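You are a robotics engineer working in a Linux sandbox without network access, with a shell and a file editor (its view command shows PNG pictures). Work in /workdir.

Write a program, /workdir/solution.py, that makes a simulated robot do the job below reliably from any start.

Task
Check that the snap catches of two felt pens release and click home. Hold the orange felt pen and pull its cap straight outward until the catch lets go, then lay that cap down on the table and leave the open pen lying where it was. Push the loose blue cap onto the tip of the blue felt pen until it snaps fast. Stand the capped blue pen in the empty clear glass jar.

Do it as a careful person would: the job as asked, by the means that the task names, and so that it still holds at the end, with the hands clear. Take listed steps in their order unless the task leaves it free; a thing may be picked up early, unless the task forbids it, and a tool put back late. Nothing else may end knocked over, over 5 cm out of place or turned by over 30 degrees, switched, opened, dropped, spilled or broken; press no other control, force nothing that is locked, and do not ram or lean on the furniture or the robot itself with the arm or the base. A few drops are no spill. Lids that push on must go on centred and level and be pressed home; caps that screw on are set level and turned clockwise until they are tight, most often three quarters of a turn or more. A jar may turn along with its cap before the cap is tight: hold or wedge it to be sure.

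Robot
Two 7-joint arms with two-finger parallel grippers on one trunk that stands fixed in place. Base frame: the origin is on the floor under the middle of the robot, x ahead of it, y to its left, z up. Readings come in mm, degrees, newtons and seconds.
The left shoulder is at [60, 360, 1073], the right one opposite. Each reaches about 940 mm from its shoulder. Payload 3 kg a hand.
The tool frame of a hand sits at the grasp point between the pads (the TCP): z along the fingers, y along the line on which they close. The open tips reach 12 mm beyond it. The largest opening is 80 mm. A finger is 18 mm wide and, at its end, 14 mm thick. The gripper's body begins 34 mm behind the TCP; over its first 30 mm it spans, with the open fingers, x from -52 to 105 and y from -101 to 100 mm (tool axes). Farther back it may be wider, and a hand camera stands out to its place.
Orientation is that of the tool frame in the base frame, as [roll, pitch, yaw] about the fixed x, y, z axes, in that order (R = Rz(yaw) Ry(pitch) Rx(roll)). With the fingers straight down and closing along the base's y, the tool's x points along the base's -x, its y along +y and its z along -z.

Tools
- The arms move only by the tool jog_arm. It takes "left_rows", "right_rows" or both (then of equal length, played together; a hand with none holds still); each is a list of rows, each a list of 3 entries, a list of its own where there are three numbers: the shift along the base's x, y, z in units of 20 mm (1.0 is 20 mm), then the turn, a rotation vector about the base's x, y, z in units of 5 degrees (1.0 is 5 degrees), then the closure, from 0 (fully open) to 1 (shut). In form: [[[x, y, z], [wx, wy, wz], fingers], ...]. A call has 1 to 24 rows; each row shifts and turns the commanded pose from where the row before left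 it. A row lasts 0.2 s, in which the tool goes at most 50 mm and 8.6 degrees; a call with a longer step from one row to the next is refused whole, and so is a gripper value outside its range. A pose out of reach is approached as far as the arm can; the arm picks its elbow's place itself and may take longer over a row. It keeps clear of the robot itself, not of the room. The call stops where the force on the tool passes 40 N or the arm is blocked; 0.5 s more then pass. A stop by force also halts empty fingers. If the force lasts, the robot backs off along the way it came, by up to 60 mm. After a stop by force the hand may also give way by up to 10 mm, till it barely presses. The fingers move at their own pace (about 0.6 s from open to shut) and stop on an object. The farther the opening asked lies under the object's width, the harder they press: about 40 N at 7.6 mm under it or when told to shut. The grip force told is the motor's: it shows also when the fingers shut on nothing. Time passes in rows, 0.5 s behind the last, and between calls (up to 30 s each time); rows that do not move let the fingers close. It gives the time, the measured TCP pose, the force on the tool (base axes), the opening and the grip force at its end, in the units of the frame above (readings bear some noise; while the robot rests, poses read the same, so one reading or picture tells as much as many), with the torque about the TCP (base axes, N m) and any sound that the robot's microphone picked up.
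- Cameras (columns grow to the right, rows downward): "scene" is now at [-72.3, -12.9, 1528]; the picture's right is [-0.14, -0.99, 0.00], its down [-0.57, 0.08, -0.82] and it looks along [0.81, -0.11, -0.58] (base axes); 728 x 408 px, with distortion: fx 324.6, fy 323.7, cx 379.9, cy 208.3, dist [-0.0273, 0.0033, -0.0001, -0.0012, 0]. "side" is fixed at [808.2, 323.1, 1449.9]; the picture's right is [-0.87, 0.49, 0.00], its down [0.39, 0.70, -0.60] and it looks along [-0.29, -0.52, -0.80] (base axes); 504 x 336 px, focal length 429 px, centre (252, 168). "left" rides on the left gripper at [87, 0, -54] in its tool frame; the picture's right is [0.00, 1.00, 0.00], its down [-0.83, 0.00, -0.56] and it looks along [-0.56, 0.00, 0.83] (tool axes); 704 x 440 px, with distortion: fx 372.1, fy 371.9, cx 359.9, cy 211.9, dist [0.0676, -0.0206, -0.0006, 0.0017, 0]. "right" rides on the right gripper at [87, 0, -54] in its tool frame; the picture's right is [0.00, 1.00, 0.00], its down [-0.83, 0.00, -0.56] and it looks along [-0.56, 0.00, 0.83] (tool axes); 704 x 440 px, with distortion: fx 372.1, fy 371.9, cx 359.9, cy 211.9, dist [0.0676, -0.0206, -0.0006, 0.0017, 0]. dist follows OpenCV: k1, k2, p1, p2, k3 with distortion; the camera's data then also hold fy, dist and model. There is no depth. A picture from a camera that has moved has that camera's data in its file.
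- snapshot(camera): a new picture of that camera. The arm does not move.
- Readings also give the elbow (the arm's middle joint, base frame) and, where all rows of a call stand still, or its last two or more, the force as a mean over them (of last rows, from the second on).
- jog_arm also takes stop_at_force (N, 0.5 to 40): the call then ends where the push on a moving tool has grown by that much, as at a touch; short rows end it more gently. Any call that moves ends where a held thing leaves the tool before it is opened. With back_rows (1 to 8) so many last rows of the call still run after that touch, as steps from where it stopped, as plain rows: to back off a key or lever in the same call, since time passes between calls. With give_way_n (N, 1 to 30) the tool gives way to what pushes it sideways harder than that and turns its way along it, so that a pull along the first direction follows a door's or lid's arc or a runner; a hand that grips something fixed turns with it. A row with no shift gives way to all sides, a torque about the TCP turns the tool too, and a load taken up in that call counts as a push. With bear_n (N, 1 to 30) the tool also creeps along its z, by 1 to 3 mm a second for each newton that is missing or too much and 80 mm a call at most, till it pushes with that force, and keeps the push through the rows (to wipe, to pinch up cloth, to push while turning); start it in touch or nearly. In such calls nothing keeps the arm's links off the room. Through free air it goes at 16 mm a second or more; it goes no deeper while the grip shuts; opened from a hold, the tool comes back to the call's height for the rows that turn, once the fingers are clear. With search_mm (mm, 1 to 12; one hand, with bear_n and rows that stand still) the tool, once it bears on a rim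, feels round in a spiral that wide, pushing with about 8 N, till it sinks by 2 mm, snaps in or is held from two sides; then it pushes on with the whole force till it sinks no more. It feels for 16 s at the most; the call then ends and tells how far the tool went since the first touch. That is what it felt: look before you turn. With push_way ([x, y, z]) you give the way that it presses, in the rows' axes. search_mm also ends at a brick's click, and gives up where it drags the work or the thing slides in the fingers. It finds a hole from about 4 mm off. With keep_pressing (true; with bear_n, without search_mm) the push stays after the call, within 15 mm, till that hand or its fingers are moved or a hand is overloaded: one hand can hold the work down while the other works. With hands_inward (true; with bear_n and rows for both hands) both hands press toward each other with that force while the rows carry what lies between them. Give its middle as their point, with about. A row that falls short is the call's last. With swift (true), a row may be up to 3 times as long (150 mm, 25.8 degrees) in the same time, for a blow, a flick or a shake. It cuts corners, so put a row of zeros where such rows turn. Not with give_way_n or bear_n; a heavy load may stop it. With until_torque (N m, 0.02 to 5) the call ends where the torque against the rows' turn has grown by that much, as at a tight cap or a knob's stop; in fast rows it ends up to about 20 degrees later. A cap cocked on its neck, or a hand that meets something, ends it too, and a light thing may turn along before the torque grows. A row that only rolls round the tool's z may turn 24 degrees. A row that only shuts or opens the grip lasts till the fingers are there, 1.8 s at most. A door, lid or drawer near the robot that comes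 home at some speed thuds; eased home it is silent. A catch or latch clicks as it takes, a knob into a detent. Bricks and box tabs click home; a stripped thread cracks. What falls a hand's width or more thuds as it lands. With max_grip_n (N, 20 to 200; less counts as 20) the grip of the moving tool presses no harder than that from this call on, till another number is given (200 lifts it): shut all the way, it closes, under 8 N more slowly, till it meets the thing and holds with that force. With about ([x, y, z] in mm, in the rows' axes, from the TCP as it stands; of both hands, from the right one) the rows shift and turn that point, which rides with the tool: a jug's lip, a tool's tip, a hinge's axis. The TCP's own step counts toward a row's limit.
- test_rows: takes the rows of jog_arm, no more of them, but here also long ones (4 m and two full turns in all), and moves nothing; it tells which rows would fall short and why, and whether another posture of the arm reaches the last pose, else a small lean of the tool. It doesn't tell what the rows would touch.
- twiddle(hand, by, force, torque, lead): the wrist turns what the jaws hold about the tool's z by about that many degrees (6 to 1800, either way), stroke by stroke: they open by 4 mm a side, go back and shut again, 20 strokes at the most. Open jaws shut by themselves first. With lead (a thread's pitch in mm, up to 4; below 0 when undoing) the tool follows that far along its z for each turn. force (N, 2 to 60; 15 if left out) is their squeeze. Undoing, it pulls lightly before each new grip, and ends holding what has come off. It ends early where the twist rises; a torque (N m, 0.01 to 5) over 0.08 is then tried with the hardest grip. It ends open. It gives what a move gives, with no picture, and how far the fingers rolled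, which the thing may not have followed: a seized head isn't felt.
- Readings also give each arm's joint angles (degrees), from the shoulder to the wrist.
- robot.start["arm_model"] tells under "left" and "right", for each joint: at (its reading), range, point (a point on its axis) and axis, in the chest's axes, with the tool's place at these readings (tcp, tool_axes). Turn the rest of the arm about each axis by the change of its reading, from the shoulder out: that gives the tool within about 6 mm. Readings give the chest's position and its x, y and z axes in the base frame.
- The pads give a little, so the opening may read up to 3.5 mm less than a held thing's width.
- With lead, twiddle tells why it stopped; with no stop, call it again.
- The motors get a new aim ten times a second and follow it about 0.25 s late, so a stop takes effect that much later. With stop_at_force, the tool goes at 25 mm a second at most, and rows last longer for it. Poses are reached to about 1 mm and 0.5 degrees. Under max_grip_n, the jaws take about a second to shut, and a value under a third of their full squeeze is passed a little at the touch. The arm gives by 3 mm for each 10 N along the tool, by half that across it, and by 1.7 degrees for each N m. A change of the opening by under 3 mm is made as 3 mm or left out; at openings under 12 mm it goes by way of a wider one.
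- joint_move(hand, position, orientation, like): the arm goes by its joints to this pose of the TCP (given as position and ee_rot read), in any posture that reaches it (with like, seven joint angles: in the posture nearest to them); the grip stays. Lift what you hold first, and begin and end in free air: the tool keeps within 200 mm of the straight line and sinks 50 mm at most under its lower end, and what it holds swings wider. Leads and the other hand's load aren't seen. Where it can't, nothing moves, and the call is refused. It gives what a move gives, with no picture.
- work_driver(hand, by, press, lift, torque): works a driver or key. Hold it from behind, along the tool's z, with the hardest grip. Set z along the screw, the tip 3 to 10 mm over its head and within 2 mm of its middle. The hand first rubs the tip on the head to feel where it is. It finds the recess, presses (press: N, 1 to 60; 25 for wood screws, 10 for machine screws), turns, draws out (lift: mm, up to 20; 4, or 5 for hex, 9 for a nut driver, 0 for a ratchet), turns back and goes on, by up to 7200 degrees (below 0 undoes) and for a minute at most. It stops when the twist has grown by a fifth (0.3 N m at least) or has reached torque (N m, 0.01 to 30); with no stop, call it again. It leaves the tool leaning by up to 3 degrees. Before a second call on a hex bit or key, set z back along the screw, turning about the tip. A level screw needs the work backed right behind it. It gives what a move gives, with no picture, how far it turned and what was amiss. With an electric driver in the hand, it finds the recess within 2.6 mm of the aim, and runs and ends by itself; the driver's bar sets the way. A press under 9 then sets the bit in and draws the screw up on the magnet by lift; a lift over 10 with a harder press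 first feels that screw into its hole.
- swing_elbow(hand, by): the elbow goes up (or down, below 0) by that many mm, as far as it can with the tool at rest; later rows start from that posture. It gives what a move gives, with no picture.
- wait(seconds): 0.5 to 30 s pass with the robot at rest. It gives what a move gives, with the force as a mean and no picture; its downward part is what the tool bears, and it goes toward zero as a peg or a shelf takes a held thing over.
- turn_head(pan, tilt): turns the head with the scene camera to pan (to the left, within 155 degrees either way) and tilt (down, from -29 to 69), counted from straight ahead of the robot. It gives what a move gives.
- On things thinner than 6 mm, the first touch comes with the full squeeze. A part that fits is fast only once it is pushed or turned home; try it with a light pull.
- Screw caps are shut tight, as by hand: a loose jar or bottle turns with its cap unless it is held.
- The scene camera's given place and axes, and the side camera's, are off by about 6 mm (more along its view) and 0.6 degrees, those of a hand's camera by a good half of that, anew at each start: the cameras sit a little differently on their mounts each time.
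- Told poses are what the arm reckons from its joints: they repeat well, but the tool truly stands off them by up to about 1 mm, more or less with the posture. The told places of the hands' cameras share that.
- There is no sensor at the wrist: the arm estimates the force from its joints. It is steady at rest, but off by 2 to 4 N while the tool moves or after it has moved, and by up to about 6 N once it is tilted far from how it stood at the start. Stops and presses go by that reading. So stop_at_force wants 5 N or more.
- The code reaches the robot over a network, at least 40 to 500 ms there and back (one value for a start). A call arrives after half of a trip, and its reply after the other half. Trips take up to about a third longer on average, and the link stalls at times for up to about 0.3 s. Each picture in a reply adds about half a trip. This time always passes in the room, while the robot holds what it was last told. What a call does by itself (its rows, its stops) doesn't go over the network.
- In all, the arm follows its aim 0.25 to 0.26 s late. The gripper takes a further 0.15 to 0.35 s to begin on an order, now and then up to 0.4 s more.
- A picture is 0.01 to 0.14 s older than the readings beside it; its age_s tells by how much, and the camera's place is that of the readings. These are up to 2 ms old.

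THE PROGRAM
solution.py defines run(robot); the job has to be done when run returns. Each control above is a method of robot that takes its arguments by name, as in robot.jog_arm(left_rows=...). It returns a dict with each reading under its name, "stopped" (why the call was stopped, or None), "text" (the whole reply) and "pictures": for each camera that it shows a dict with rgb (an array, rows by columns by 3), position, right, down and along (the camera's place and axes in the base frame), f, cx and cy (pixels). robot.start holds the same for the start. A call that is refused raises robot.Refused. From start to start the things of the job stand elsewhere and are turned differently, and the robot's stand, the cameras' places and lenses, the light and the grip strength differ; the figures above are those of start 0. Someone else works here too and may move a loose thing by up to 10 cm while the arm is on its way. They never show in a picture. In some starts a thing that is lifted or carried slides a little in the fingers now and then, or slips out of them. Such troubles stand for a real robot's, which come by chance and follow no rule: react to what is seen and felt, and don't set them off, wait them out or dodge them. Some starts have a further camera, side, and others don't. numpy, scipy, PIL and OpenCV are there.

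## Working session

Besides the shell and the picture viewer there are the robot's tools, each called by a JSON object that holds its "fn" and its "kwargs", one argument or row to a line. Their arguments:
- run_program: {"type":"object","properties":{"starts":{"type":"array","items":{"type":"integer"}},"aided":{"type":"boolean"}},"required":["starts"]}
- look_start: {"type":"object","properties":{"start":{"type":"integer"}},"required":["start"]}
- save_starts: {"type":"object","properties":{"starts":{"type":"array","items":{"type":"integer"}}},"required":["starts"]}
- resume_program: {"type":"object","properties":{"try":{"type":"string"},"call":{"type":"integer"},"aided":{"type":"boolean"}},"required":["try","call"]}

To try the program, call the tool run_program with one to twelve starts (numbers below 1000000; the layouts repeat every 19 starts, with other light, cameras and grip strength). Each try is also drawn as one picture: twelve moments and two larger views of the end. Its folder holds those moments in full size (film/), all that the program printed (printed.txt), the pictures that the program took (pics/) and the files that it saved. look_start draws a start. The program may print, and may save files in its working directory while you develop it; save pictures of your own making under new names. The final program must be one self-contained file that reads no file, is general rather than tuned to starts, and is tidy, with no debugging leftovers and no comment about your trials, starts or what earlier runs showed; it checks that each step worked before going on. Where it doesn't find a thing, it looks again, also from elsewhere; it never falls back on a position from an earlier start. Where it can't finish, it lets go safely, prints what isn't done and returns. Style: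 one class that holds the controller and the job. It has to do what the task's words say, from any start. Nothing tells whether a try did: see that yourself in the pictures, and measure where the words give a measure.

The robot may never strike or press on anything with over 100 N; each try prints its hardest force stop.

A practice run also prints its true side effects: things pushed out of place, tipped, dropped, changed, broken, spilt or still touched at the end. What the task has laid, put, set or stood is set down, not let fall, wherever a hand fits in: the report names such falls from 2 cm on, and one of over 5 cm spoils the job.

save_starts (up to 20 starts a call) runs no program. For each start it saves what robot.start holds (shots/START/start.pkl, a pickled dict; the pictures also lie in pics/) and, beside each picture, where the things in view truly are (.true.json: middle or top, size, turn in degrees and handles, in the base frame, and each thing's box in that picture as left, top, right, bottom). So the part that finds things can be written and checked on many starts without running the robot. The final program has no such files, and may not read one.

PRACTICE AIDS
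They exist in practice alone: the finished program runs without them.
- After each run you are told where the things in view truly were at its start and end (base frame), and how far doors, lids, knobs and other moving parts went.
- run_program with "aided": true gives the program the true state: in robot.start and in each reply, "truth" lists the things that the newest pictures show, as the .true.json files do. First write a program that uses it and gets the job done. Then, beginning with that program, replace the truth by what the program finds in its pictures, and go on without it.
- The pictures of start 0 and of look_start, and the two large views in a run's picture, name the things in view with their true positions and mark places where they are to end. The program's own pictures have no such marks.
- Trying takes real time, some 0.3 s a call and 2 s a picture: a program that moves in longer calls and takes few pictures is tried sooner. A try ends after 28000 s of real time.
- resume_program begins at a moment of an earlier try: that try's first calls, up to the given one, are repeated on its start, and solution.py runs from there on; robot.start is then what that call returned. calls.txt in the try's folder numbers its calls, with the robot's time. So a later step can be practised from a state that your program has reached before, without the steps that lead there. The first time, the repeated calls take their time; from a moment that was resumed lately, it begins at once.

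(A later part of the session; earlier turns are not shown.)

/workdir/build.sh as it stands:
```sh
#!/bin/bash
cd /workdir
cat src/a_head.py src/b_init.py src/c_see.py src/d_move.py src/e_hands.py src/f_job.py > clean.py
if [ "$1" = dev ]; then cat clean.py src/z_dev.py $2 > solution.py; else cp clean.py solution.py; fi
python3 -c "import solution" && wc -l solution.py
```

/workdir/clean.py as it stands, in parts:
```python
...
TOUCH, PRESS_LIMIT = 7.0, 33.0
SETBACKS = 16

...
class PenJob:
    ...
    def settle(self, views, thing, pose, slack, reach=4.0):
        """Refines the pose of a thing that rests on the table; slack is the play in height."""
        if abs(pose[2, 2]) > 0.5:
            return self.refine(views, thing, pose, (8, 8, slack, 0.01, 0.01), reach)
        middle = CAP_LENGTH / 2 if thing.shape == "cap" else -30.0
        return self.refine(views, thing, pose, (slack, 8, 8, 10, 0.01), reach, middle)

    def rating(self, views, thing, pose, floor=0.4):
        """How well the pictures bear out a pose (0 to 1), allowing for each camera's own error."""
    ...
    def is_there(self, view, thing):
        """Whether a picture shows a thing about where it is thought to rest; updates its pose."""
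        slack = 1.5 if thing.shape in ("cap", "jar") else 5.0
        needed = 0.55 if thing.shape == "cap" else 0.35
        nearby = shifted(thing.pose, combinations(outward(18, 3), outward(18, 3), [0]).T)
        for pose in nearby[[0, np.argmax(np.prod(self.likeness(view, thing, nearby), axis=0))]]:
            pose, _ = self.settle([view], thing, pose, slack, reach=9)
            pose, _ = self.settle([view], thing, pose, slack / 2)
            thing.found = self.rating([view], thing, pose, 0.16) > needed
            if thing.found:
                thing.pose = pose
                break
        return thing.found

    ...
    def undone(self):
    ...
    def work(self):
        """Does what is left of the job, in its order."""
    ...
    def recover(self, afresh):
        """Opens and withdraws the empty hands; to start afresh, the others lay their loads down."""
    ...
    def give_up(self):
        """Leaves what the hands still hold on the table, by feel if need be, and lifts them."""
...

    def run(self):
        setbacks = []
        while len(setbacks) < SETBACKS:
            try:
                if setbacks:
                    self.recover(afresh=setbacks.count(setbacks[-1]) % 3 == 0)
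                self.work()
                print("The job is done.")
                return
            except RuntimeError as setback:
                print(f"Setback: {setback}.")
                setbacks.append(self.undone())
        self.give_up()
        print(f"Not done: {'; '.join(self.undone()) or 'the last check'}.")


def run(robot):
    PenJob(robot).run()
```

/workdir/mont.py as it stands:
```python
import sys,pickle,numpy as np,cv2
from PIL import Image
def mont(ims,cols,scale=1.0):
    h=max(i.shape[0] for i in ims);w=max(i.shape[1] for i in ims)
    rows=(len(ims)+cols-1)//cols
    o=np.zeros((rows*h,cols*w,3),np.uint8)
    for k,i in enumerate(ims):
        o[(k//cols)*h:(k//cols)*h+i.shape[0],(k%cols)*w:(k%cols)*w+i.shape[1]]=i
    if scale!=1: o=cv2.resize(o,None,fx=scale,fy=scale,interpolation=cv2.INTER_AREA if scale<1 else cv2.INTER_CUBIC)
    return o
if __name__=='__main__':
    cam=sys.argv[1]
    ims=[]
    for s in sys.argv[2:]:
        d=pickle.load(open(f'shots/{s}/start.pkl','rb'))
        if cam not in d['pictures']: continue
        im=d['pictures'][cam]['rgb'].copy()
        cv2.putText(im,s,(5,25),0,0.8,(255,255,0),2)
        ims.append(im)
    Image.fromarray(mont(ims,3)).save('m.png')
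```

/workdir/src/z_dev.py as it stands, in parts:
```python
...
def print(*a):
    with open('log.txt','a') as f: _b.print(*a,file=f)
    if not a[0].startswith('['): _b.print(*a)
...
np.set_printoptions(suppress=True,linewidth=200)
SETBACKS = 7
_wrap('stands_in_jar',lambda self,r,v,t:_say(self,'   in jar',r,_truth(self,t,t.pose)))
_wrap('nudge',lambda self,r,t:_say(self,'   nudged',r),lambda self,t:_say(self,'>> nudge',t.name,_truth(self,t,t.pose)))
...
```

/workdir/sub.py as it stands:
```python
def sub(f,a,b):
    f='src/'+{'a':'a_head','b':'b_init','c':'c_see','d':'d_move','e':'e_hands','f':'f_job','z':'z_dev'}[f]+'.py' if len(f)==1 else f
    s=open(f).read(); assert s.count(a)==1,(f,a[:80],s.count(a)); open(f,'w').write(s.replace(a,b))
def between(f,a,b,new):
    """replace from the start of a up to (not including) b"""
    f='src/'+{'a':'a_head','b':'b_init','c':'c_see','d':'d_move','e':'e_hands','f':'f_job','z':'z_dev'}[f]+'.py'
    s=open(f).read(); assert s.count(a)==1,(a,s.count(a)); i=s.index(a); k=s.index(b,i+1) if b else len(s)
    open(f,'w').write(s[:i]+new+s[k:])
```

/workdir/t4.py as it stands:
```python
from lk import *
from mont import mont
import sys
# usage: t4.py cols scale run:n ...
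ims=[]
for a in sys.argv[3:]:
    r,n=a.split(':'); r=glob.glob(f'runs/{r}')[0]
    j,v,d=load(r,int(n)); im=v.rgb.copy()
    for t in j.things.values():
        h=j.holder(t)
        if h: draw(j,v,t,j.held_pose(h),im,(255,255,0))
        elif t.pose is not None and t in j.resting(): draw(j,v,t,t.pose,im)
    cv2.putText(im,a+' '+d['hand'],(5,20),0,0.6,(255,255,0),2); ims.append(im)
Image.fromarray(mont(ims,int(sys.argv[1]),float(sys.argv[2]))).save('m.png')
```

```bash
cd /workdir && python3 - <<'E'
from sub import *
sub('e','''        needed = 0.55 if thing.shape == "cap" else 0.35
''','')
sub('e','''            pose, _ = self.settle([view], thing, pose, slack / 2)
            thing.found = self.rating([view], thing, pose, 0.16) > needed
''','''            pose, support = self.settle([view], thing, pose, slack / 2)
            sureness = support if thing.shape == "cap" else 1.0  # a cap is told mainly by its outline
            thing.found = sureness * self.rating([view], thing, pose, 0.16) > 0.35
''')
between('f','''    def run(self):
''','''        self.give_up()
''','''    def run(self):
        stalls, afresh = [], False
        for attempt in range(ATTEMPTS):
            try:
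                if attempt:
                    self.recover(afresh)
                self.work()
                print("The job is done.")
                return
            except RuntimeError as setback:
                print(f"Setback: {setback}.")
                stalled = "slipped" not in str(setback)  # a slip says nothing against the plan
                if stalled:
                    stalls.append(self.undone())
                afresh = stalled and stalls.count(stalls[-1]) % 3 == 0
''')
sub('a','SETBACKS = 16','ATTEMPTS = 20')
sub('z','SETBACKS = 7\n','')
E
grep -n SETBACKS src/*.py *.py | grep -v '^clean\|^solution'; ./build.sh dev && awk 'length>104' clean.py; timeout 500 python3 mock.py 0 2 2>&1 | tail -8 | cut -c1-200
```

```text
src/y_sab.py:26:SETBACKS=9
mock2.py:35:mock.SETBACKS=6
1659 solution.py
The job is done.
0 l:2 l:2 l:4 r:2 r:2 ocap l:1 open l:5 l:5 r:5 r:4 r:3 l:2 l:1 bpen sim 126s calls 71 cpu 3s
The job is done.
2 l:3 l:2 l:5 r:3 r:3 ocap l:2 open l:3 l:3 r:3 r:2 r:4 l:2 l:0 bpen sim 142s calls 74 cpu 4s
```

{"fn": "run_program", "kwargs": {
  "starts": [116,135,154,173,124,125,126,127,128,129,130,131]
}}

```text
start 116: the program ran to its end; ended at 460 s after 266 calls; force stops 0; side effects: none; picture: runs/029_start116/film.png
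truly, at the start (base frame, mm): felt pen middle [316.0, 146.0, 727.0], turned -90.0 degrees; felt pen middle [316.0, -150.0, 727.0], turned -90.0 degrees; water jar top [468.0, 64.0, 724.0], turned -171.0 degrees; scratch art board middle [542.0, 340.0, 721.0], turned -90.0 degrees; wooden stylus middle [602.0, 340.0, 724.0], turned -90.0 degrees; glue stick lid middle [742.0, 324.0, 796.0], turned -147.0 degrees; clay slug middle [670.0, 300.0, 735.0], turned -90.0 degrees; clay slug middle [670.0, 248.0, 735.0], turned -90.0 degrees; fish picture disc middle [590.0, 440.0, 721.0], turned -90.0 degrees; blank plywood gift tag middle [530.0, 168.0, 721.0], turned -90.0 degrees; glue stick middle [742.0, 324.0, 760.0], turned -147.0 degrees; ink pad middle [622.0, 168.0, 726.0], turned -90.0 degrees; rubber stamp middle [690.0, 196.0, 752.0], turned -90.0 degrees; badge shell middle [658.0, 440.0, 722.0], turned -90.0 degrees; rechargeable cell middle [635.0, -239.0, 768.0], turned -90.0 degrees; wooden disc middle [546.0, -152.0, 722.0], turned -90.0 degrees
truly, at the end (base frame, mm): felt pen middle [316.0, 147.0, 727.0], turned -88.0 degrees; felt pen middle [467.0, 67.0, 788.0], turned 82.0 degrees; water jar top [468.0, 64.0, 724.0], turned -171.0 degrees; felt pen lid middle [467.0, 68.0, 840.0], turned 119.0 degrees; felt pen lid middle [318.0, 45.0, 728.0], turned 120.0 degrees; water jar middle [468.0, 64.0, 762.0], turned -171.0 degrees; blank plywood gift tag middle [530.0, 168.0, 721.0], turned -90.0 degrees; wooden disc middle [546.0, -152.0, 722.0], turned -90.0 degrees; craft stick frame middle [570.0, 0.0, 722.0], turned -90.0 degrees; spin art machine on-off key middle [513.0, -371.0, 755.0], slid to -0.0 (shut 0.0, open 4.0); scratch art board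 middle [542.0, 340.0, 721.0], turned -90.0 degrees; ink pad middle [622.0, 168.0, 726.0], turned -90.0 degrees; rechargeable cell middle [635.0, -239.0, 768.0], turned -90.0 degrees
truly, parts that move: glue gun trigger slides from 0 (shut) to 8 (open) mm: -0 at the start, -0 to -0 on the way, -0 at the end; spin art machine on-off key slides from 0 (shut) to 4 (open) mm: -0 at the start, -0 to -0 on the way, -0 at the end; spin art machine turntable turns from 0 (shut) to 360 (open) degrees: 0 at the start, 0 to 0 on the way, 0 at the end; glue gun on-off key slides from 0 (shut) to 4 (open) mm: -0 at the start, -0 to -0 on the way, -0 at the end; spin art machine paint arm turns from 0 (shut) to 90 (open) degrees: 0 at the start, 0 to 0 on the way, 0 at the end; spin art machine red paint pump slides from 0 (shut) to 4 (open) mm: -0 at the start, -0 to -0 on the way, -0 at the end; spin art machine blue paint pump slides from 0 (shut) to 4 (open) mm: -0 at the start, -0 to -0 on the way, -0 at the end
Setback: the blue cap slipped out of the left hand.
Setback: the blue pen slipped out of the right hand.
The job is done.

start 135: the program ran to its end; ended at 221 s after 153 calls; force stops 0; side effects: none; picture: runs/029_start135/film.png
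truly, at the start (base frame, mm): felt pen middle [316.0, 146.0, 727.0], turned -90.0 degrees; felt pen middle [316.0, -150.0, 727.0], turned -90.0 degrees; water jar top [468.0, 64.0, 724.0], turned -171.0 degrees; scratch art board middle [542.0, 340.0, 721.0], turned -90.0 degrees; rechargeable cell middle [635.0, -239.0, 768.0], turned -90.0 degrees; wooden stylus middle [602.0, 340.0, 724.0], turned -90.0 degrees; blank plywood gift tag middle [530.0, 168.0, 721.0], turned -90.0 degrees; clay slug middle [670.0, 300.0, 735.0], turned -90.0 degrees; clay slug middle [670.0, 248.0, 735.0], turned -90.0 degrees; ink pad middle [622.0, 168.0, 726.0], turned -90.0 degrees; glue stick lid middle [742.0, 324.0, 796.0], turned -147.0 degrees; spin art machine turntable middle [635.0, -365.0, 758.0], turned to 0.0 degrees (shut 0.0, open 360.0); fish picture disc middle [590.0, 440.0, 721.0], turned -90.0 degrees; rubber stamp middle [690.0, 196.0, 752.0], turned -90.0 degrees; water jar middle [468.0, 64.0, 762.0], turned -171.0 degrees; spin art machine on-off key middle [513.0, -371.0, 755.0], slid to -0.0 (shut 0.0, open 4.0)
truly, at the end (base frame, mm): felt pen middle [314.0, 148.0, 727.0], turned -87.0 degrees; felt pen middle [472.0, 67.0, 788.0], turned -20.0 degrees; water jar top [468.0, 64.0, 724.0], turned -171.0 degrees; felt pen lid middle [472.0, 67.0, 840.0], turned -150.0 degrees; felt pen lid middle [311.0, 35.0, 728.0], turned -59.0 degrees; water jar middle [468.0, 64.0, 762.0], turned -171.0 degrees; wooden disc middle [546.0, -152.0, 722.0], turned -90.0 degrees; blank plywood gift tag middle [530.0, 168.0, 721.0], turned -90.0 degrees; spin art machine on-off key middle [513.0, -371.0, 755.0], slid to -0.0 (shut 0.0, open 4.0); craft stick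 frame middle [570.0, 0.0, 722.0], turned -90.0 degrees; rechargeable cell middle [635.0, -239.0, 768.0], turned -90.0 degrees; glue gun trigger middle [675.0, -26.0, 812.0], slid to -0.0 (shut 0.0, open 8.0); wooden disc middle [646.0, -152.0, 722.0], turned -90.0 degrees; glue gun middle [675.0, -7.0, 796.0], turned -90.0 degrees; scratch art board middle [542.0, 340.0, 721.0], turned -90.0 degrees; ink pad middle [622.0, 168.0, 726.0], turned -90.0 degrees
truly, parts that move: spin art machine turntable turns from 0 (shut) to 360 (open) degrees: 0 at the start, 0 to 0 on the way, 0 at the end; spin art machine on-off key slides from 0 (shut) to 4 (open) mm: -0 at the start, -0 to -0 on the way, -0 at the end; glue gun trigger slides from 0 (shut) to 8 (open) mm: -0 at the start, -0 to -0 on the way, -0 at the end; spin art machine red paint pump slides from 0 (shut) to 4 (open) mm: -0 at the start, -0 to -0 on the way, -0 at the end; spin art machine paint arm turns from 0 (shut) to 90 (open) degrees: 0 at the start, 0 to 0 on the way, 0 at the end; spin art machine blue paint pump slides from 0 (shut) to 4 (open) mm: -0 at the start, -0 to -0 on the way, -0 at the end; glue gun on-off key slides from 0 (shut) to 4 (open) mm: -0 at the start, -0 to -0 on the way, -0 at the end
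The job is done.

start 154: the program ran to its end; ended at 230 s after 148 calls; force stops 0; side effects: none; picture: runs/029_start154/film.png
truly, at the start (base frame, mm): felt pen middle [316.0, 146.0, 727.0], turned -90.0 degrees; felt pen middle [316.0, -150.0, 727.0], turned -90.0 degrees; water jar top [468.0, 64.0, 724.0], turned -171.0 degrees; rechargeable cell middle [635.0, -239.0, 768.0], turned -90.0 degrees; glue gun trigger middle [675.0, -26.0, 812.0], slid to -0.0 (shut 0.0, open 8.0); spin art machine turntable middle [635.0, -365.0, 758.0], turned to 0.0 degrees (shut 0.0, open 360.0); wooden disc middle [646.0, -152.0, 722.0], turned -90.0 degrees; spin art machine middle [617.0, -356.0, 769.0], turned -90.0 degrees; scratch art board middle [542.0, 340.0, 721.0], turned -90.0 degrees; glue gun middle [675.0, -7.0, 796.0], turned -90.0 degrees; wooden disc middle [546.0, -152.0, 722.0], turned -90.0 degrees; blank plywood gift tag middle [530.0, 168.0, 721.0], turned -90.0 degrees; spin art machine on-off key middle [513.0, -371.0, 755.0], slid to -0.0 (shut 0.0, open 4.0); glue stick lid middle [742.0, 324.0, 796.0], turned -147.0 degrees; wooden stylus middle [602.0, 340.0, 724.0], turned -90.0 degrees; spin art machine red paint pump middle [738.0, -482.0, 860.0], slid to -0.0 (shut 0.0, open 4.0)
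truly, at the end (base frame, mm): felt pen middle [316.0, 146.0, 727.0], turned -87.0 degrees; felt pen middle [472.0, 65.0, 788.0], turned -109.0 degrees; water jar top [468.0, 64.0, 724.0], turned -171.0 degrees; felt pen lid middle [472.0, 65.0, 840.0], turned -160.0 degrees; felt pen lid middle [313.0, 33.0, 728.0], turned -60.0 degrees; water jar middle [468.0, 64.0, 762.0], turned -171.0 degrees; wooden disc middle [546.0, -152.0, 722.0], turned -90.0 degrees; spin art machine on-off key middle [513.0, -371.0, 755.0], slid to -0.0 (shut 0.0, open 4.0); blank plywood gift tag middle [530.0, 168.0, 721.0], turned -90.0 degrees; craft stick frame middle [570.0, 0.0, 722.0], turned -90.0 degrees; rechargeable cell middle [635.0, -239.0, 768.0], turned -90.0 degrees; glue gun trigger middle [675.0, -26.0, 812.0], slid to -0.0 (shut 0.0, open 8.0); wooden disc middle [646.0, -152.0, 722.0], turned -90.0 degrees; glue gun middle [675.0, -7.0, 796.0], turned -90.0 degrees; glue gun on-off key middle [675.0, -29.0, 753.0], slid to -0.0 (shut 0.0, open 4.0); scratch art board middle [542.0, 340.0, 721.0], turned -90.0 degrees
truly, parts that move: glue gun trigger slides from 0 (shut) to 8 (open) mm: -0 at the start, -0 to -0 on the way, -0 at the end; spin art machine turntable turns from 0 (shut) to 360 (open) degrees: 0 at the start, 0 to 0 on the way, 0 at the end; spin art machine on-off key slides from 0 (shut) to 4 (open) mm: -0 at the start, -0 to -0 on the way, -0 at the end; spin art machine red paint pump slides from 0 (shut) to 4 (open) mm: -0 at the start, -0 to -0 on the way, -0 at the end; spin art machine paint arm turns from 0 (shut) to 90 (open) degrees: 0 at the start, 0 to 0 on the way, 0 at the end; glue gun on-off key slides from 0 (shut) to 4 (open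) mm: -0 at the start, -0 to -0 on the way, -0 at the end; spin art machine blue paint pump slides from 0 (shut) to 4 (open) mm: -0 at the start, -0 to -0 on the way, -0 at the end
The job is done.

start 173: the program ran to its end; ended at 263 s after 172 calls; force stops 1, the hardest at 40 N; side effects: none; picture: runs/029_start173/film.png
truly, at the start (base frame, mm): felt pen middle [316.0, 146.0, 727.0], turned -90.0 degrees; felt pen middle [316.0, -150.0, 727.0], turned -90.0 degrees; water jar top [468.0, 64.0, 724.0], turned -171.0 degrees; rechargeable cell middle [635.0, -239.0, 768.0], turned -90.0 degrees; wooden disc middle [546.0, -152.0, 722.0], turned -90.0 degrees; blank plywood gift tag middle [530.0, 168.0, 721.0], turned -90.0 degrees; spin art machine on-off key middle [513.0, -371.0, 755.0], slid to -0.0 (shut 0.0, open 4.0); water jar middle [468.0, 64.0, 762.0], turned -171.0 degrees; wooden disc middle [646.0, -152.0, 722.0], turned -90.0 degrees; ink pad middle [622.0, 168.0, 726.0], turned -90.0 degrees; spin art machine turntable middle [635.0, -365.0, 758.0], turned to 0.0 degrees (shut 0.0, open 360.0); spin art machine middle [617.0, -356.0, 769.0], turned -90.0 degrees; scratch art board middle [542.0, 340.0, 721.0], turned -90.0 degrees; glue gun trigger middle [675.0, -26.0, 812.0], slid to -0.0 (shut 0.0, open 8.0); clay slug middle [670.0, 248.0, 735.0], turned -90.0 degrees; rubber stamp middle [690.0, 196.0, 752.0], turned -90.0 degrees
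truly, at the end (base frame, mm): felt pen middle [315.0, 149.0, 727.0], turned -87.0 degrees; felt pen middle [471.0, 65.0, 788.0], turned -110.0 degrees; water jar top [468.0, 64.0, 724.0], turned -171.0 degrees; felt pen lid middle [471.0, 64.0, 840.0], turned -160.0 degrees; felt pen lid middle [320.0, 44.0, 728.0], turned 120.0 degrees; water jar middle [468.0, 64.0, 762.0], turned -171.0 degrees; blank plywood gift tag middle [530.0, 168.0, 721.0], turned -90.0 degrees; wooden disc middle [546.0, -152.0, 722.0], turned -90.0 degrees; spin art machine on-off key middle [513.0, -371.0, 755.0], slid to -0.0 (shut 0.0, open 4.0); craft stick frame middle [570.0, 0.0, 722.0], turned -90.0 degrees; rechargeable cell middle [635.0, -239.0, 768.0], turned -90.0 degrees; scratch art board middle [542.0, 340.0, 721.0], turned -90.0 degrees; ink pad middle [622.0, 168.0, 726.0], turned -90.0 degrees
truly, parts that move: spin art machine on-off key slides from 0 (shut) to 4 (open) mm: -0 at the start, -0 to -0 on the way, -0 at the end; spin art machine turntable turns from 0 (shut) to 360 (open) degrees: 0 at the start, 0 to 0 on the way, 0 at the end; glue gun trigger slides from 0 (shut) to 8 (open) mm: -0 at the start, -0 to -0 on the way, -0 at the end; glue gun on-off key slides from 0 (shut) to 4 (open) mm: -0 at the start, -0 to -0 on the way, -0 at the end; spin art machine paint arm turns from 0 (shut) to 90 (open) degrees: 0 at the start, 0 to 0 on the way, 0 at the end
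Setback: the right arm stopped: stopped in row 1 (right hand): the force on the tool passed its limit at 40 N (the readings are from after the stop); the commanded pose is now the measured one.
The job is done.

start 124: the program ran to its end; ended at 216 s after 175 calls; force stops 0; side effects: none; picture: runs/029_start124/film.png
truly, at the start (base frame, mm): felt pen middle [666.0, 196.0, 727.0], turned -90.0 degrees; felt pen middle [666.0, -100.0, 727.0], turned -90.0 degrees; water jar top [681.0, 110.0, 724.0], turned -145.0 degrees; felt pen lid middle [650.0, -30.0, 739.0], turned -90.0 degrees; felt pen lid middle [615.0, 194.0, 728.0], turned -90.0 degrees; water jar middle [681.0, 110.0, 762.0], turned -145.0 degrees; spin art machine on-off key middle [863.0, -321.0, 755.0], slid to -0.0 (shut 0.0, open 4.0); wooden disc middle [896.0, -102.0, 722.0], turned -90.0 degrees; rechargeable cell middle [985.0, -189.0, 768.0], turned -90.0 degrees
truly, at the end (base frame, mm): felt pen middle [668.0, 197.0, 727.0], turned -87.0 degrees; felt pen middle [682.0, 112.0, 788.0], turned -20.0 degrees; water jar top [681.0, 110.0, 724.0], turned -145.0 degrees; felt pen lid middle [682.0, 112.0, 840.0], turned 117.0 degrees; felt pen lid middle [670.0, 258.0, 728.0], turned 120.0 degrees; water jar middle [681.0, 110.0, 762.0], turned -145.0 degrees; blank plywood gift tag middle [880.0, 218.0, 721.0], turned -90.0 degrees; spin art machine on-off key middle [863.0, -321.0, 755.0], slid to -0.0 (shut 0.0, open 4.0); wooden disc middle [896.0, -102.0, 722.0], turned -90.0 degrees; rechargeable cell middle [985.0, -189.0, 768.0], turned -90.0 degrees; scratch art board middle [892.0, 390.0, 721.0], turned -90.0 degrees; ink pad middle [972.0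, 218.0, 726.0], turned -90.0 degrees; wooden stylus middle [952.0, 390.0, 724.0], turned -90.0 degrees; spin art machine turntable middle [985.0, -315.0, 758.0], turned to 0.0 degrees (shut 0.0, open 360.0); craft stick frame middle [920.0, 50.0, 722.0], turned -90.0 degrees; spin art machine middle [967.0, -306.0, 769.0], turned -90.0 degrees
truly, parts that move: spin art machine on-off key slides from 0 (shut) to 4 (open) mm: -0 at the start, -0 to -0 on the way, -0 at the end; spin art machine turntable turns from 0 (shut) to 360 (open) degrees: 0 at the start, 0 to 0 on the way, 0 at the end; glue gun on-off key slides from 0 (shut) to 4 (open) mm: -0 at the start, -0 to -0 on the way, -0 at the end; spin art machine paint arm turns from 0 (shut) to 90 (open) degrees: 0 at the start, 0 to 0 on the way, 0 at the end; spin art machine red paint pump slides from 0 (shut) to 4 (open) mm: -0 at the start, -0 to -0 on the way, -0 at the end; glue gun trigger slides from 0 (shut) to 8 (open) mm: -0 at the start, -0 to -0 on the way, -0 at the end
The job is done.

start 125: the program ran to its end; ended at 219 s after 143 calls; force stops 0; side effects: none; picture: runs/029_start125/film.png
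truly, at the start (base frame, mm): felt pen middle [666.0, 146.0, 727.0], turned -90.0 degrees; felt pen middle [666.0, -150.0, 727.0], turned -90.0 degrees; water jar top [638.0, 12.0, 724.0], turned 167.0 degrees; felt pen lid middle [650.0, -80.0, 739.0], turned -90.0 degrees; felt pen lid middle [615.0, 144.0, 728.0], turned -90.0 degrees; water jar middle [638.0, 12.0, 762.0], turned 167.0 degrees; spin art machine on-off key middle [863.0, -371.0, 755.0], slid to -0.0 (shut 0.0, open 4.0); wooden disc middle [896.0, -152.0, 722.0], turned -90.0 degrees; rechargeable cell middle [985.0, -239.0, 768.0], turned -90.0 degrees; spin art machine turntable middle [985.0, -365.0, 758.0], turned to 0.0 degrees (shut 0.0, open 360.0)
truly, at the end (base frame, mm): felt pen middle [665.0, 146.0, 727.0], turned -87.0 degrees; felt pen middle [634.0, 10.0, 788.0], turned 150.0 degrees; water jar top [638.0, 12.0, 724.0], turned 167.0 degrees; felt pen lid middle [634.0, 10.0, 840.0], turned 70.0 degrees; water jar middle [638.0, 12.0, 762.0], turned 167.0 degrees; felt pen lid middle [732.0, -9.0, 728.0], turned 60.0 degrees; blank plywood gift tag middle [880.0, 168.0, 721.0], turned -90.0 degrees; wooden disc middle [896.0, -152.0, 722.0], turned -90.0 degrees
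truly, parts that move: spin art machine on-off key slides from 0 (shut) to 4 (open) mm: -0 at the start, -0 to -0 on the way, -0 at the end; spin art machine turntable turns from 0 (shut) to 360 (open) degrees: 0 at the start, 0 to 0 on the way, 0 at the end; glue gun on-off key slides from 0 (shut) to 4 (open) mm: -0 at the start, -0 to -0 on the way, -0 at the end; glue gun trigger slides from 0 (shut) to 8 (open) mm: -0 at the start, -0 to -0 on the way, -0 at the end
The job is done.

start 126: the program ran to its end; ended at 171 s after 146 calls; force stops 0; side effects: none; picture: runs/029_start126/film.png
truly, at the start (base frame, mm): felt pen middle [666.0, 96.0, 727.0], turned -90.0 degrees; felt pen middle [666.0, -200.0, 727.0], turned -90.0 degrees; water jar top [762.0, -84.0, 724.0], turned 102.0 degrees; felt pen lid middle [650.0, -130.0, 739.0], turned -90.0 degrees; felt pen lid middle [615.0, 94.0, 728.0], turned -90.0 degrees; water jar middle [762.0, -84.0, 762.0], turned 102.0 degrees; spin art machine on-off key middle [863.0, -421.0, 755.0], slid to -0.0 (shut 0.0, open 4.0); blank plywood gift tag middle [880.0, 118.0, 721.0], turned -90.0 degrees; wooden disc middle [896.0, -202.0, 722.0], turned -90.0 degrees; scratch art board middle [892.0, 290.0, 721.0], turned -90.0 degrees; rechargeable cell middle [985.0, -289.0, 768.0], turned -90.0 degrees; wooden stylus middle [952.0, 290.0, 724.0], turned -90.0 degrees; ink pad middle [972.0, 118.0, 726.0], turned -90.0 degrees; spin art machine turntable middle [985.0, -415.0, 758.0], turned to 0.0 degrees (shut 0.0, open 360.0); spin art machine middle [967.0, -406.0, 769.0], turned -90.0 degrees
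truly, at the end (base frame, mm): felt pen middle [664.0, 98.0, 727.0], turned -87.0 degrees; felt pen middle [761.0, -82.0, 788.0], turned -81.0 degrees; water jar top [762.0, -84.0, 724.0], turned 102.0 degrees; felt pen lid middle [761.0, -82.0, 840.0], turned -96.0 degrees; felt pen lid middle [666.0, 14.0, 728.0], turned 0.0 degrees; water jar middle [762.0, -84.0, 762.0], turned 102.0 degrees; blank plywood gift tag middle [880.0, 118.0, 721.0], turned -90.0 degrees; wooden disc middle [896.0, -202.0, 722.0], turned -90.0 degrees
truly, parts that move: spin art machine on-off key slides from 0 (shut) to 4 (open) mm: -0 at the start, -0 to -0 on the way, -0 at the end; spin art machine turntable turns from 0 (shut) to 360 (open) degrees: 0 at the start, 0 to 0 on the way, 0 at the end; glue gun trigger slides from 0 (shut) to 8 (open) mm: -0 at the start, -0 to -0 on the way, -0 at the end; glue gun on-off key slides from 0 (shut) to 4 (open) mm: -0 at the start, -0 to -0 on the way, -0 at the end; spin art machine paint arm turns from 0 (shut) to 90 (open) degrees: 0 at the start, 0 to 0 on the way, 0 at the end
The job is done.

start 127: the program ran to its end; ended at 374 s after 272 calls; force stops 0; side effects: none; picture: runs/029_start127/film.png
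truly, at the start (base frame, mm): felt pen middle [666.0, 146.0, 727.0], turned -90.0 degrees; felt pen middle [666.0, -150.0, 727.0], turned -90.0 degrees; water jar top [705.0, 42.0, 724.0], turned 72.0 degrees; felt pen lid middle [615.0, 144.0, 728.0], turned -90.0 degrees; water jar middle [705.0, 42.0, 762.0], turned 72.0 degrees; felt pen lid middle [650.0, -80.0, 739.0], turned -90.0 degrees; spin art machine on-off key middle [863.0, -371.0, 755.0], slid to -0.0 (shut 0.0, open 4.0)
truly, at the end (base frame, mm): felt pen middle [665.0, 145.0, 727.0], turned -87.0 degrees; felt pen middle [717.0, 23.0, 788.0], turned -180.0 degrees; water jar top [708.0, 18.0, 724.0], turned 91.0 degrees; felt pen lid middle [717.0, 23.0, 839.0], turned 176.0 degrees; felt pen lid middle [607.0, -13.0, 728.0], turned -90.0 degrees; water jar middle [708.0, 18.0, 762.0], turned 91.0 degrees; blank plywood gift tag middle [880.0, 168.0, 721.0], turned -90.0 degrees; wooden disc middle [896.0, -152.0, 722.0], turned -90.0 degrees; spin art machine on-off key middle [863.0, -371.0, 755.0], slid to -0.0 (shut 0.0, open 4.0)
truly, parts that move: spin art machine on-off key slides from 0 (shut) to 4 (open) mm: -0 at the start, -0 to -0 on the way, -0 at the end; spin art machine turntable turns from 0 (shut) to 360 (open) degrees: 0 at the start, 0 to 0 on the way, 0 at the end; glue gun on-off key slides from 0 (shut) to 4 (open) mm: -0 at the start, -0 to -0 on the way, -0 at the end; glue gun trigger slides from 0 (shut) to 8 (open) mm: -0 at the start, -0 to -0 on the way, -0 at the end; spin art machine paint arm turns from 0 (shut) to 90 (open) degrees: 0 at the start, 0 to 0 on the way, 0 at the end
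Setback: the left hand found no way to a free place.
Setback: the orange cap did not come to rest at the right height.
Setback: the orange cap did not come to rest at the right height.
Setback: the orange cap did not come to rest at the right height.
Setback: the orange cap did not come to rest at the right height.
Setback: the orange cap slipped out of the right hand.
Clings: blue pen
The job is done.

start 128: the program ran to its end; ended at 189 s after 148 calls; force stops 0; side effects: none; picture: runs/029_start128/film.png
truly, at the start (base frame, mm): felt pen middle [716.0, 146.0, 727.0], turned -90.0 degrees; felt pen middle [716.0, -150.0, 727.0], turned -90.0 degrees; water jar top [853.0, -26.0, 724.0], turned 14.0 degrees; felt pen lid middle [700.0, -80.0, 739.0], turned -90.0 degrees; felt pen lid middle [665.0, 144.0, 728.0], turned -90.0 degrees; water jar middle [853.0, -26.0, 762.0], turned 14.0 degrees; spin art machine on-off key middle [913.0, -371.0, 755.0], slid to -0.0 (shut 0.0, open 4.0); wooden disc middle [946.0, -152.0, 722.0], turned -90.0 degrees; rechargeable cell middle [1035.0, -239.0, 768.0], turned -90.0 degrees
truly, at the end (base frame, mm): felt pen middle [714.0, 146.0, 727.0], turned -87.0 degrees; felt pen middle [848.0, -18.0, 781.0], turned -73.0 degrees; water jar top [853.0, -26.0, 724.0], turned 14.0 degrees; felt pen lid middle [688.0, -20.0, 728.0], turned 30.0 degrees; felt pen lid middle [831.0, 2.0, 826.0], turned -56.0 degrees; water jar middle [853.0, -26.0, 762.0], turned 14.0 degrees; blank plywood gift tag middle [930.0, 168.0, 721.0], turned -90.0 degrees; wooden disc middle [946.0, -152.0, 722.0], turned -90.0 degrees
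truly, parts that move: spin art machine on-off key slides from 0 (shut) to 4 (open) mm: -0 at the start, -0 to -0 on the way, -0 at the end; glue gun on-off key slides from 0 (shut) to 4 (open) mm: -0 at the start, -0 to -0 on the way, -0 at the end; spin art machine turntable turns from 0 (shut) to 360 (open) degrees: 0 at the start, 0 to 0 on the way, 0 at the end; glue gun trigger slides from 0 (shut) to 8 (open) mm: -0 at the start, -0 to -0 on the way, -0 at the end; spin art machine paint arm turns from 0 (shut) to 90 (open) degrees: 0 at the start, 0 to 0 on the way, 0 at the end; spin art machine red paint pump slides from 0 (shut) to 4 (open) mm: -0 at the start, -0 to -0 on the way, -0 at the end
The job is done.

start 129: the program ran to its end; ended at 285 s after 191 calls; force stops 0; side effects: none; picture: runs/029_start129/film.png
truly, at the start (base frame, mm): felt pen middle [716.0, 96.0, 727.0], turned -90.0 degrees; felt pen middle [716.0, -200.0, 727.0], turned -90.0 degrees; water jar top [674.0, -60.0, 724.0], turned 163.0 degrees; felt pen lid middle [665.0, 94.0, 728.0], turned -90.0 degrees; water jar middle [674.0, -60.0, 762.0], turned 163.0 degrees; felt pen lid middle [700.0, -130.0, 739.0], turned -90.0 degrees; blank plywood gift tag middle [930.0, 118.0, 721.0], turned -90.0 degrees
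truly, at the end (base frame, mm): felt pen middle [715.0, 104.0, 727.0], turned -87.0 degrees; felt pen middle [677.0, -62.0, 788.0], turned 178.0 degrees; water jar top [674.0, -60.0, 724.0], turned 163.0 degrees; felt pen lid middle [677.0, -62.0, 840.0], turned -50.0 degrees; water jar middle [674.0, -60.0, 762.0], turned 163.0 degrees; felt pen lid middle [716.0, 36.0, 728.0], turned -62.0 degrees; wooden disc middle [946.0, -202.0, 722.0], turned -90.0 degrees; blank plywood gift tag middle [930.0, 118.0, 721.0], turned -90.0 degrees; craft stick frame middle [970.0, -50.0, 722.0], turned -90.0 degrees
truly, parts that move: spin art machine on-off key slides from 0 (shut) to 4 (open) mm: -0 at the start, -0 to -0 on the way, -0 at the end; glue gun trigger slides from 0 (shut) to 8 (open) mm: -0 at the start, -0 to -0 on the way, -0 at the end; glue gun on-off key slides from 0 (shut) to 4 (open) mm: -0 at the start, -0 to -0 on the way, -0 at the end; spin art machine turntable turns from 0 (shut) to 360 (open) degrees: 0 at the start, 0 to 0 on the way, 0 at the end
The job is done.

start 130: the program ran to its end; ended at 292 s after 186 calls; force stops 0; side effects: none; picture: runs/029_start130/film.png
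truly, at the start (base frame, mm): felt pen middle [716.0, 146.0, 727.0], turned -90.0 degrees; felt pen middle [716.0, -150.0, 727.0], turned -90.0 degrees; water jar top [689.0, -5.0, 724.0], turned 16.0 degrees; felt pen lid middle [700.0, -80.0, 739.0], turned -90.0 degrees; felt pen lid middle [665.0, 144.0, 728.0], turned -90.0 degrees; water jar middle [689.0, -5.0, 762.0], turned 16.0 degrees; spin art machine on-off key middle [913.0, -371.0, 755.0], slid to -0.0 (shut 0.0, open 4.0); wooden disc middle [946.0, -152.0, 722.0], turned -90.0 degrees; blank plywood gift tag middle [930.0, 168.0, 721.0], turned -90.0 degrees; scratch art board middle [942.0, 340.0, 721.0], turned -90.0 degrees; rechargeable cell middle [1035.0, -239.0, 768.0], turned -90.0 degrees
truly, at the end (base frame, mm): felt pen middle [717.0, 146.0, 727.0], turned -87.0 degrees; felt pen middle [692.0, -4.0, 788.0], turned 86.0 degrees; water jar top [689.0, -5.0, 724.0], turned 16.0 degrees; felt pen lid middle [692.0, -4.0, 840.0], turned 163.0 degrees; water jar middle [689.0, -5.0, 762.0], turned 16.0 degrees; felt pen lid middle [657.0, 87.0, 728.0], turned -120.0 degrees; blank plywood gift tag middle [930.0, 168.0, 721.0], turned -90.0 degrees; wooden disc middle [946.0, -152.0, 722.0], turned -90.0 degrees
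truly, parts that move: spin art machine on-off key slides from 0 (shut) to 4 (open) mm: -0 at the start, -0 to -0 on the way, -0 at the end; glue gun on-off key slides from 0 (shut) to 4 (open) mm: -0 at the start, -0 to -0 on the way, -0 at the end; spin art machine turntable turns from 0 (shut) to 360 (open) degrees: 0 at the start, 0 to 0 on the way, 0 at the end; glue gun trigger slides from 0 (shut) to 8 (open) mm: -0 at the start, -0 to -0 on the way, -0 at the end
Setback: the blue cap slipped out of the left hand.
The job is done.

start 131: the program ran to its end; ended at 164 s after 142 calls; force stops 0; side effects: none; picture: runs/029_start131/film.png
truly, at the start (base frame, mm): felt pen middle [666.0, 147.0, 727.0], turned -90.0 degrees; felt pen middle [666.0, -150.0, 727.0], turned -90.0 degrees; water jar top [792.0, -121.0, 724.0], turned 177.0 degrees; felt pen lid middle [615.0, 144.0, 728.0], turned -90.0 degrees; blank plywood gift tag middle [880.0, 168.0, 721.0], turned -90.0 degrees; felt pen lid middle [650.0, -80.0, 739.0], turned -90.0 degrees; scratch art board middle [892.0, 340.0, 721.0], turned -90.0 degrees; wooden stylus middle [952.0, 340.0, 724.0], turned -90.0 degrees; ink pad middle [972.0, 168.0, 726.0], turned -90.0 degrees; water jar middle [792.0, -121.0, 762.0], turned 177.0 degrees; craft stick frame middle [920.0, 0.0, 722.0], turned -90.0 degrees
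truly, at the end (base frame, mm): felt pen middle [664.0, 146.0, 727.0], turned -87.0 degrees; felt pen middle [790.0, -119.0, 788.0], turned -59.0 degrees; water jar top [792.0, -121.0, 724.0], turned 177.0 degrees; felt pen lid middle [790.0, -119.0, 840.0], turned -63.0 degrees; felt pen lid middle [666.0, 22.0, 728.0], turned -58.0 degrees; water jar middle [792.0, -121.0, 762.0], turned 177.0 degrees; blank plywood gift tag middle [880.0, 168.0, 721.0], turned -90.0 degrees; wooden disc middle [896.0, -152.0, 722.0], turned -90.0 degrees
truly, parts that move: spin art machine turntable turns from 0 (shut) to 360 (open) degrees: 0 at the start, 0 to 0 on the way, 0 at the end; glue gun on-off key slides from 0 (shut) to 4 (open) mm: -0 at the start, -0 to -0 on the way, -0 at the end; glue gun trigger slides from 0 (shut) to 8 (open) mm: -0 at the start, -0 to -0 on the way, -0 at the end; spin art machine on-off key slides from 0 (shut) to 4 (open) mm: -0 at the start, -0 to -0 on the way, -0 at the end; spin art machine paint arm turns from 0 (shut) to 90 (open) degrees: 0 at the start, 0 to 0 on the way, 0 at the end; spin art machine red paint pump slides from 0 (shut) to 4 (open) mm: -0 at the start, -0 to -0 on the way, -0 at the end
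The job is done.
```

```bash
cd /workdir && cat > sh.sh <<'E'
#!/bin/bash
sed -E 's/ cpu +[0-9]+//; s/\[ *[0-9.]+ #/[#/; s/ d [0-9]+ bend.* q \[/ q [/; s/\(min [0-9.]+\)//; s/stopped stopped in/STOP/; s/; the commanded.*heard/ /; s/changed by as much as was asked//; s/ +/ /g; s/-0\. /0 /g' | cut -c1-${1:-150}
E
chmod +x sh.sh; grep -B9 -A8 'Setback' runs/029_start173/log.txt | ./sh.sh 170; echo ======; grep -v 'test \[' runs/029_start127/log.txt | awk '/heard pop/{f=1} f' | head -52 | ./sh.sh
```

```text
[#97] seized left 15.7 28.1 off [ 0.5 -0.5 0.2 -0.1 0. -0.1]
[#99] inspect left blue cap sup 1.00 change [ 0.3 -0.1 -0.5 0.1 -0.3 0 ] at [302.4 -80. 785.4] ax [0 0. 1.]
[#99] >> pick right blue pen
[#101] travel left to a free place cost 1.8 [316. 136. 789.] z [0 0. -1.] x [-1. 0.01 0. ] q [ 78 12 -26 163 39 8 12]
[#103] travel right to the blue pen cost 2.5 [ 352. -152. 833.] z [-0.17 0. -0.99] x [-0.99 0 0.17] q [ 145 -7 -113 158 -3 28 34]
[#104] there True blue pen at [ 318.2 -150.9 725.8] ax [-1. 0 -0.] table 719.8
[#106] travel right to the blue pen cost 2.4 [ 341. -151. 778.] z [-0.18 0 -0.98] x [-0.98 0 0.18] q [ 158 -22 -133 156 -34 22 56]
[#107] there True blue pen at [ 318.4 -150.8 726.3] ax [-1. 0 -0.] table 718.8
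[#110] STOP row 1 (right hand): the force on the tool passed its limit at 40 N (the readings are from after the stop) None
Setback: the right arm stopped: stopped in row 1 (right hand): the force on the tool passed its limit at 40 N (the readings are from after the stop); the commanded pose i
[#110] >> recover
[#110] let go right [ 335.2 -151.2 733.6] [-0.8, -1.2, -1.9] 
[#112] >> survey
[#114] travel left to a free place cost 5.1 [437. 290. 790.] z [0 0. -1.] x [-1. 0 0.] q [ 49 16 -30 155 38 13 -17]
[#116] travel right to a free place cost 4.4 [ 279. -116. 964.] z [0 0. -1.] x [-1. 0. 0.] q [ 96 -46 -53 163 -43 57 80]
[#117] detect jar 1.0 at [465.3 59.7 765.6] ax [0 0 1.]
[#117] detect blue pen 1.0 at [ 318.9 -152.5 726.2] ax [-1. 0. -0.]
[#117] detect orange pen 0.88 at [318.1 148.5 724. ] ax [-1. -0.06 0. ]
======
[#40] stopped None heard pop
[#40] shift 40.0 [0.3, -2.4, 0.7] [0.6, 0.2, -4.6]
[#41] >> put_down right
Setback: the left hand found no way to a free place.
[#41] >> recover
[#41] >> disentangle left
[#56] >> survey
[#56] >> put_down right
[#58] travel left to a free place cost 0.0 [671. 274. 790.] z [ 0. 0 -1.] x [-1. 0 -0.] q [ 6 36 2 111 -2 32 10]
[#60] travel right to set the orange cap down cost 3.7 [602. -16. 782.] z [ 0.34 0 -0.94] x [ 0.94 0 0.34] q [ 56 42 -22 116 8 9 -145]
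[#61] inspect right orange cap sup 0.33 change [-5.7 0.1 -5.3 0 0.5 0. ] at [601.5 -17.2 776.9] ax [-1. 0.01 -0.01]
[#62] >> lower right
[#63] STOP row 4 (right hand): the force on the tool None
Setback: the orange cap did not come to rest at the right height.
[#64] >> recover
[#64] >> survey
[#64] >> put_down right
[#66] travel right to set the orange cap down cost 4.8 [609. -15. 778.] z [ 0.29 -0.17 -0.94] x [ 0.82 -0.47 0.34] q [ 68 48 -34 109 14 24 -117]
[#67] inspect right orange cap sup 0.33 change [-0.4 0 0.3 0 -0.2 0. ] at [608.1 -15.4 772.6] ax [-0.87 0.5 0. ]
[#68] >> lower right
[#69] STOP row 4 (right hand): the force on the tool None
Setback: the orange cap did not come to rest at the right height.
[#70] >> recover
[#70] >> unload left
[#70] >> put_down left
[#73] travel right to a free place cost 0.0 [ 671. -231. 791.] z [0 0. -1.] x [-1. 0. 0.] q [ 57 53 -49 105 54 48 -20]
[#76] travel left to set the orange pen down cost 2.5 [618. 59. 780.] z [ 0.17 -0.31 -0.94] x [-0.47 0.81 -0.35] q [ 4 41 22 118 -7 7 -34]
[#77] inspect left orange pen sup 0.31 change [-0.3 0. -4.5 0 2.1 0 ] at [629.3 41.6 775.2] ax [-0.5 0.86 0.04]
[#78] >> lower left
[#80] STOP row 7 (left hand): the force on the tool None
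[#80] let go left [620.1 58.3 735.5] [-0.4, -2.8, 0.8] [614.5 68. 731.3]
[#84] there True orange pen at [632.5 37. 727.7] ax [-0.5 0.87 0. ] table 719.9
[#84] >> unload right
[#84] >> put_down right
[#86] travel left to a free place cost 0.0 [670. 271. 901.] z [0 0. -1.] x [-1. 0 0.] q [ 4 24 4 112 -3 44 10]
[#89] travel right to set the orange cap down cost 3.4 [612. -21. 779.] z [ 0.34 0. -0.94] x [ 0.94 0 0.34] q [ 22 40 8 111 -52 18 -105]
[#90] inspect right orange cap sup 0.33 change [-1.9 0. 1.8 0 0 0. ] at [610.1 -22.2 771. ] ax [-1. 0. 0.]
[#91] >> lower right
[#92] STOP row 6 (right hand): the force on the tool None
Setback: the orange cap did not come to rest at the right height.
[#93] >> recover
[#93] let go left [670.3 270.6 901.1] [1.3, -1.0, -1.1] 
[#94] >> survey
[#97] travel right to a free place cost 0.0 [ 670. -290. 790.] z [0 0.01 -1. ] x [-1. -0.01 0. ] q [ 14 36 -7 112 8 32 0]
[#99] travel left to a free place cost 0.0 [572. 138. 972.] z [ 0. 0.01 -1. ] x [-1. 0 -0.] q [ 14 9 10 123 -2 48 25]
[#100] detect jar 1.0 at [704.9 19.4 768.1] ax [0 0. 1.]
[#100] detect orange pen 1.0 at [633.3 36.9 728.2] ax [-0.5 0.86 0. ]
[#100] detect blue pen 1.0 at [ 669.1 -153.1 728. ] ax [-1. 0 -0.]
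[#100] detect blue cap 1.0 at [658.6 -90.3 730.9] ax [-0.63 0.77 0. ]
[#103] travel left to a free place cost 1.3 [596. -70. 996.] z [-0.01 0 -1. ] x [-1. 0 0.01] q [27 29 14 90 -8 62 43]
[#104] detect blue cap 1.0 at [652.6 -82.6 740.3] ax [0 0. 1.]
[#104] >> put_down right
```

```bash
cd /workdir && grep -v 'test \[' runs/029_start127/log.txt | awk '/heard pop/{exit} 1' | ./sh.sh 140; ls runs/029_start127/look0* | head -16 | xargs -n1 basename | tr '\n' ' '; python3 t4.py 3 0.7 029_start127:1 029_start127:3 029_start127:23 029_start127:33 029_start127:61 029_start127:77
```

```text
[#0] >> find_table
[#4] detect orange pen 1.0 at [670.3 144.7 725.5] ax [-1. -0.06 0 ]
[#4] >> survey
[#6] travel left to a free place cost 0.0 [565. 123. 964.] z [0 0. -1.] x [-1. 0. 0.] q [ 15 9 10 124 -2 47 27]
[#9] travel right to a free place cost 0.0 [ 546. -120. 990.] z [0 0 -1.] x [-1. 0. 0.] q [ 13 5 14 126 -2 50 28]
[#10] detect jar 1.0 at [702. 42.2 767.1] ax [0 0. 1.]
[#10] detect orange pen 1.0 at [667.6 145. 726.7] ax [-1. -0.06 0 ]
[#10] detect blue pen 0.99 at [ 667.7 -150.2 725.8] ax [-1. 0. -0.]
[#10] detect blue cap 1.0 at [653.4 -83.4 738.6] ax [0 0. 1.]
[#10] >> pull_cap_off
[#10] >> pick left orange pen
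[#13] travel left to the orange pen cost 6.5 [608. 141. 836.] z [ 0.34 0.02 -0.94] x [-0.94 -0.05 -0.34] q [ 28 26 -8 129 -32 9 55]
[#14] there True orange pen at [668.1 145. 726.8] ax [-1. -0.06 0. ] table 718.5
[#16] travel left to the orange pen cost 7.0 [628. 143. 778.] z [ 0.34 0.02 -0.94] x [-0.94 -0.05 -0.34] q [ 28 36 -10 122 -32 4 56]
[#17] there True orange pen at [668. 145.4 727.6] ax [-1. -0.06 0. ] table 719.1
[#21] seized left 12.6 32.7 off [-0.1 -0.2 -0.1 0. 0 -0.3]
[#23] inspect left orange pen sup 0.82 change [ 0.7 -0.1 -1.4 -0.1 0.5 -0.3] at [667.3 145. 772.9] ax [-1. -0.06 0.01]
[#23] >> meet left
[#25] travel right to a free place cost 0.0 [ 670. -300. 900.] z [0 0. -1.] x [-1. 0. 0.] q [ 1 24 5 113 -3 44 7]
[#28] travel left to meet the other cost 11.0 [632. -10. 866.] z [-0.13 -0.92 -0.37] x [-0.4 -0.3 0.87] q [-14 50 41 102 59 44 27]
[#31] travel right to the other's orange pen cost 6.8 [611. -77. 920.] z [ 0.13 0.92 -0.36] x [ 0.3 -0.38 -0.87] q [ -47 54 70 124 56 21 -15
[#32] inspect left orange pen sup 0.78 change [ 0.2 0 -0.1 0.1 0. 0.2] at [637.8 -18.2 845.4] ax [-0.33 0.04 0.94]
[#33] sight right [-0.4 -2. 0.2 0.1 0.4 0. ] at [637.3 -20.2 845.5] ax [-0.32 0.04 0.95]
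[#35] sight right [ 0.4 -1. 0.1 0.4 0.4 0.1] at [637.5 -19.8 845.6] ax [-0.32 0.03 0.95]
[#39] seized right 15.0 33.1 off [-0.1 -0.7 -0.6 0.1 0.1 -0.1]
look001.pkl look002.pkl look003.pkl look004.pkl look007.pkl look010.pkl look014.pkl look017.pkl look023.pkl look032.pkl look033.pkl look035.pkl look061.pkl look067.pkl look077.pkl look083.pkl 
```

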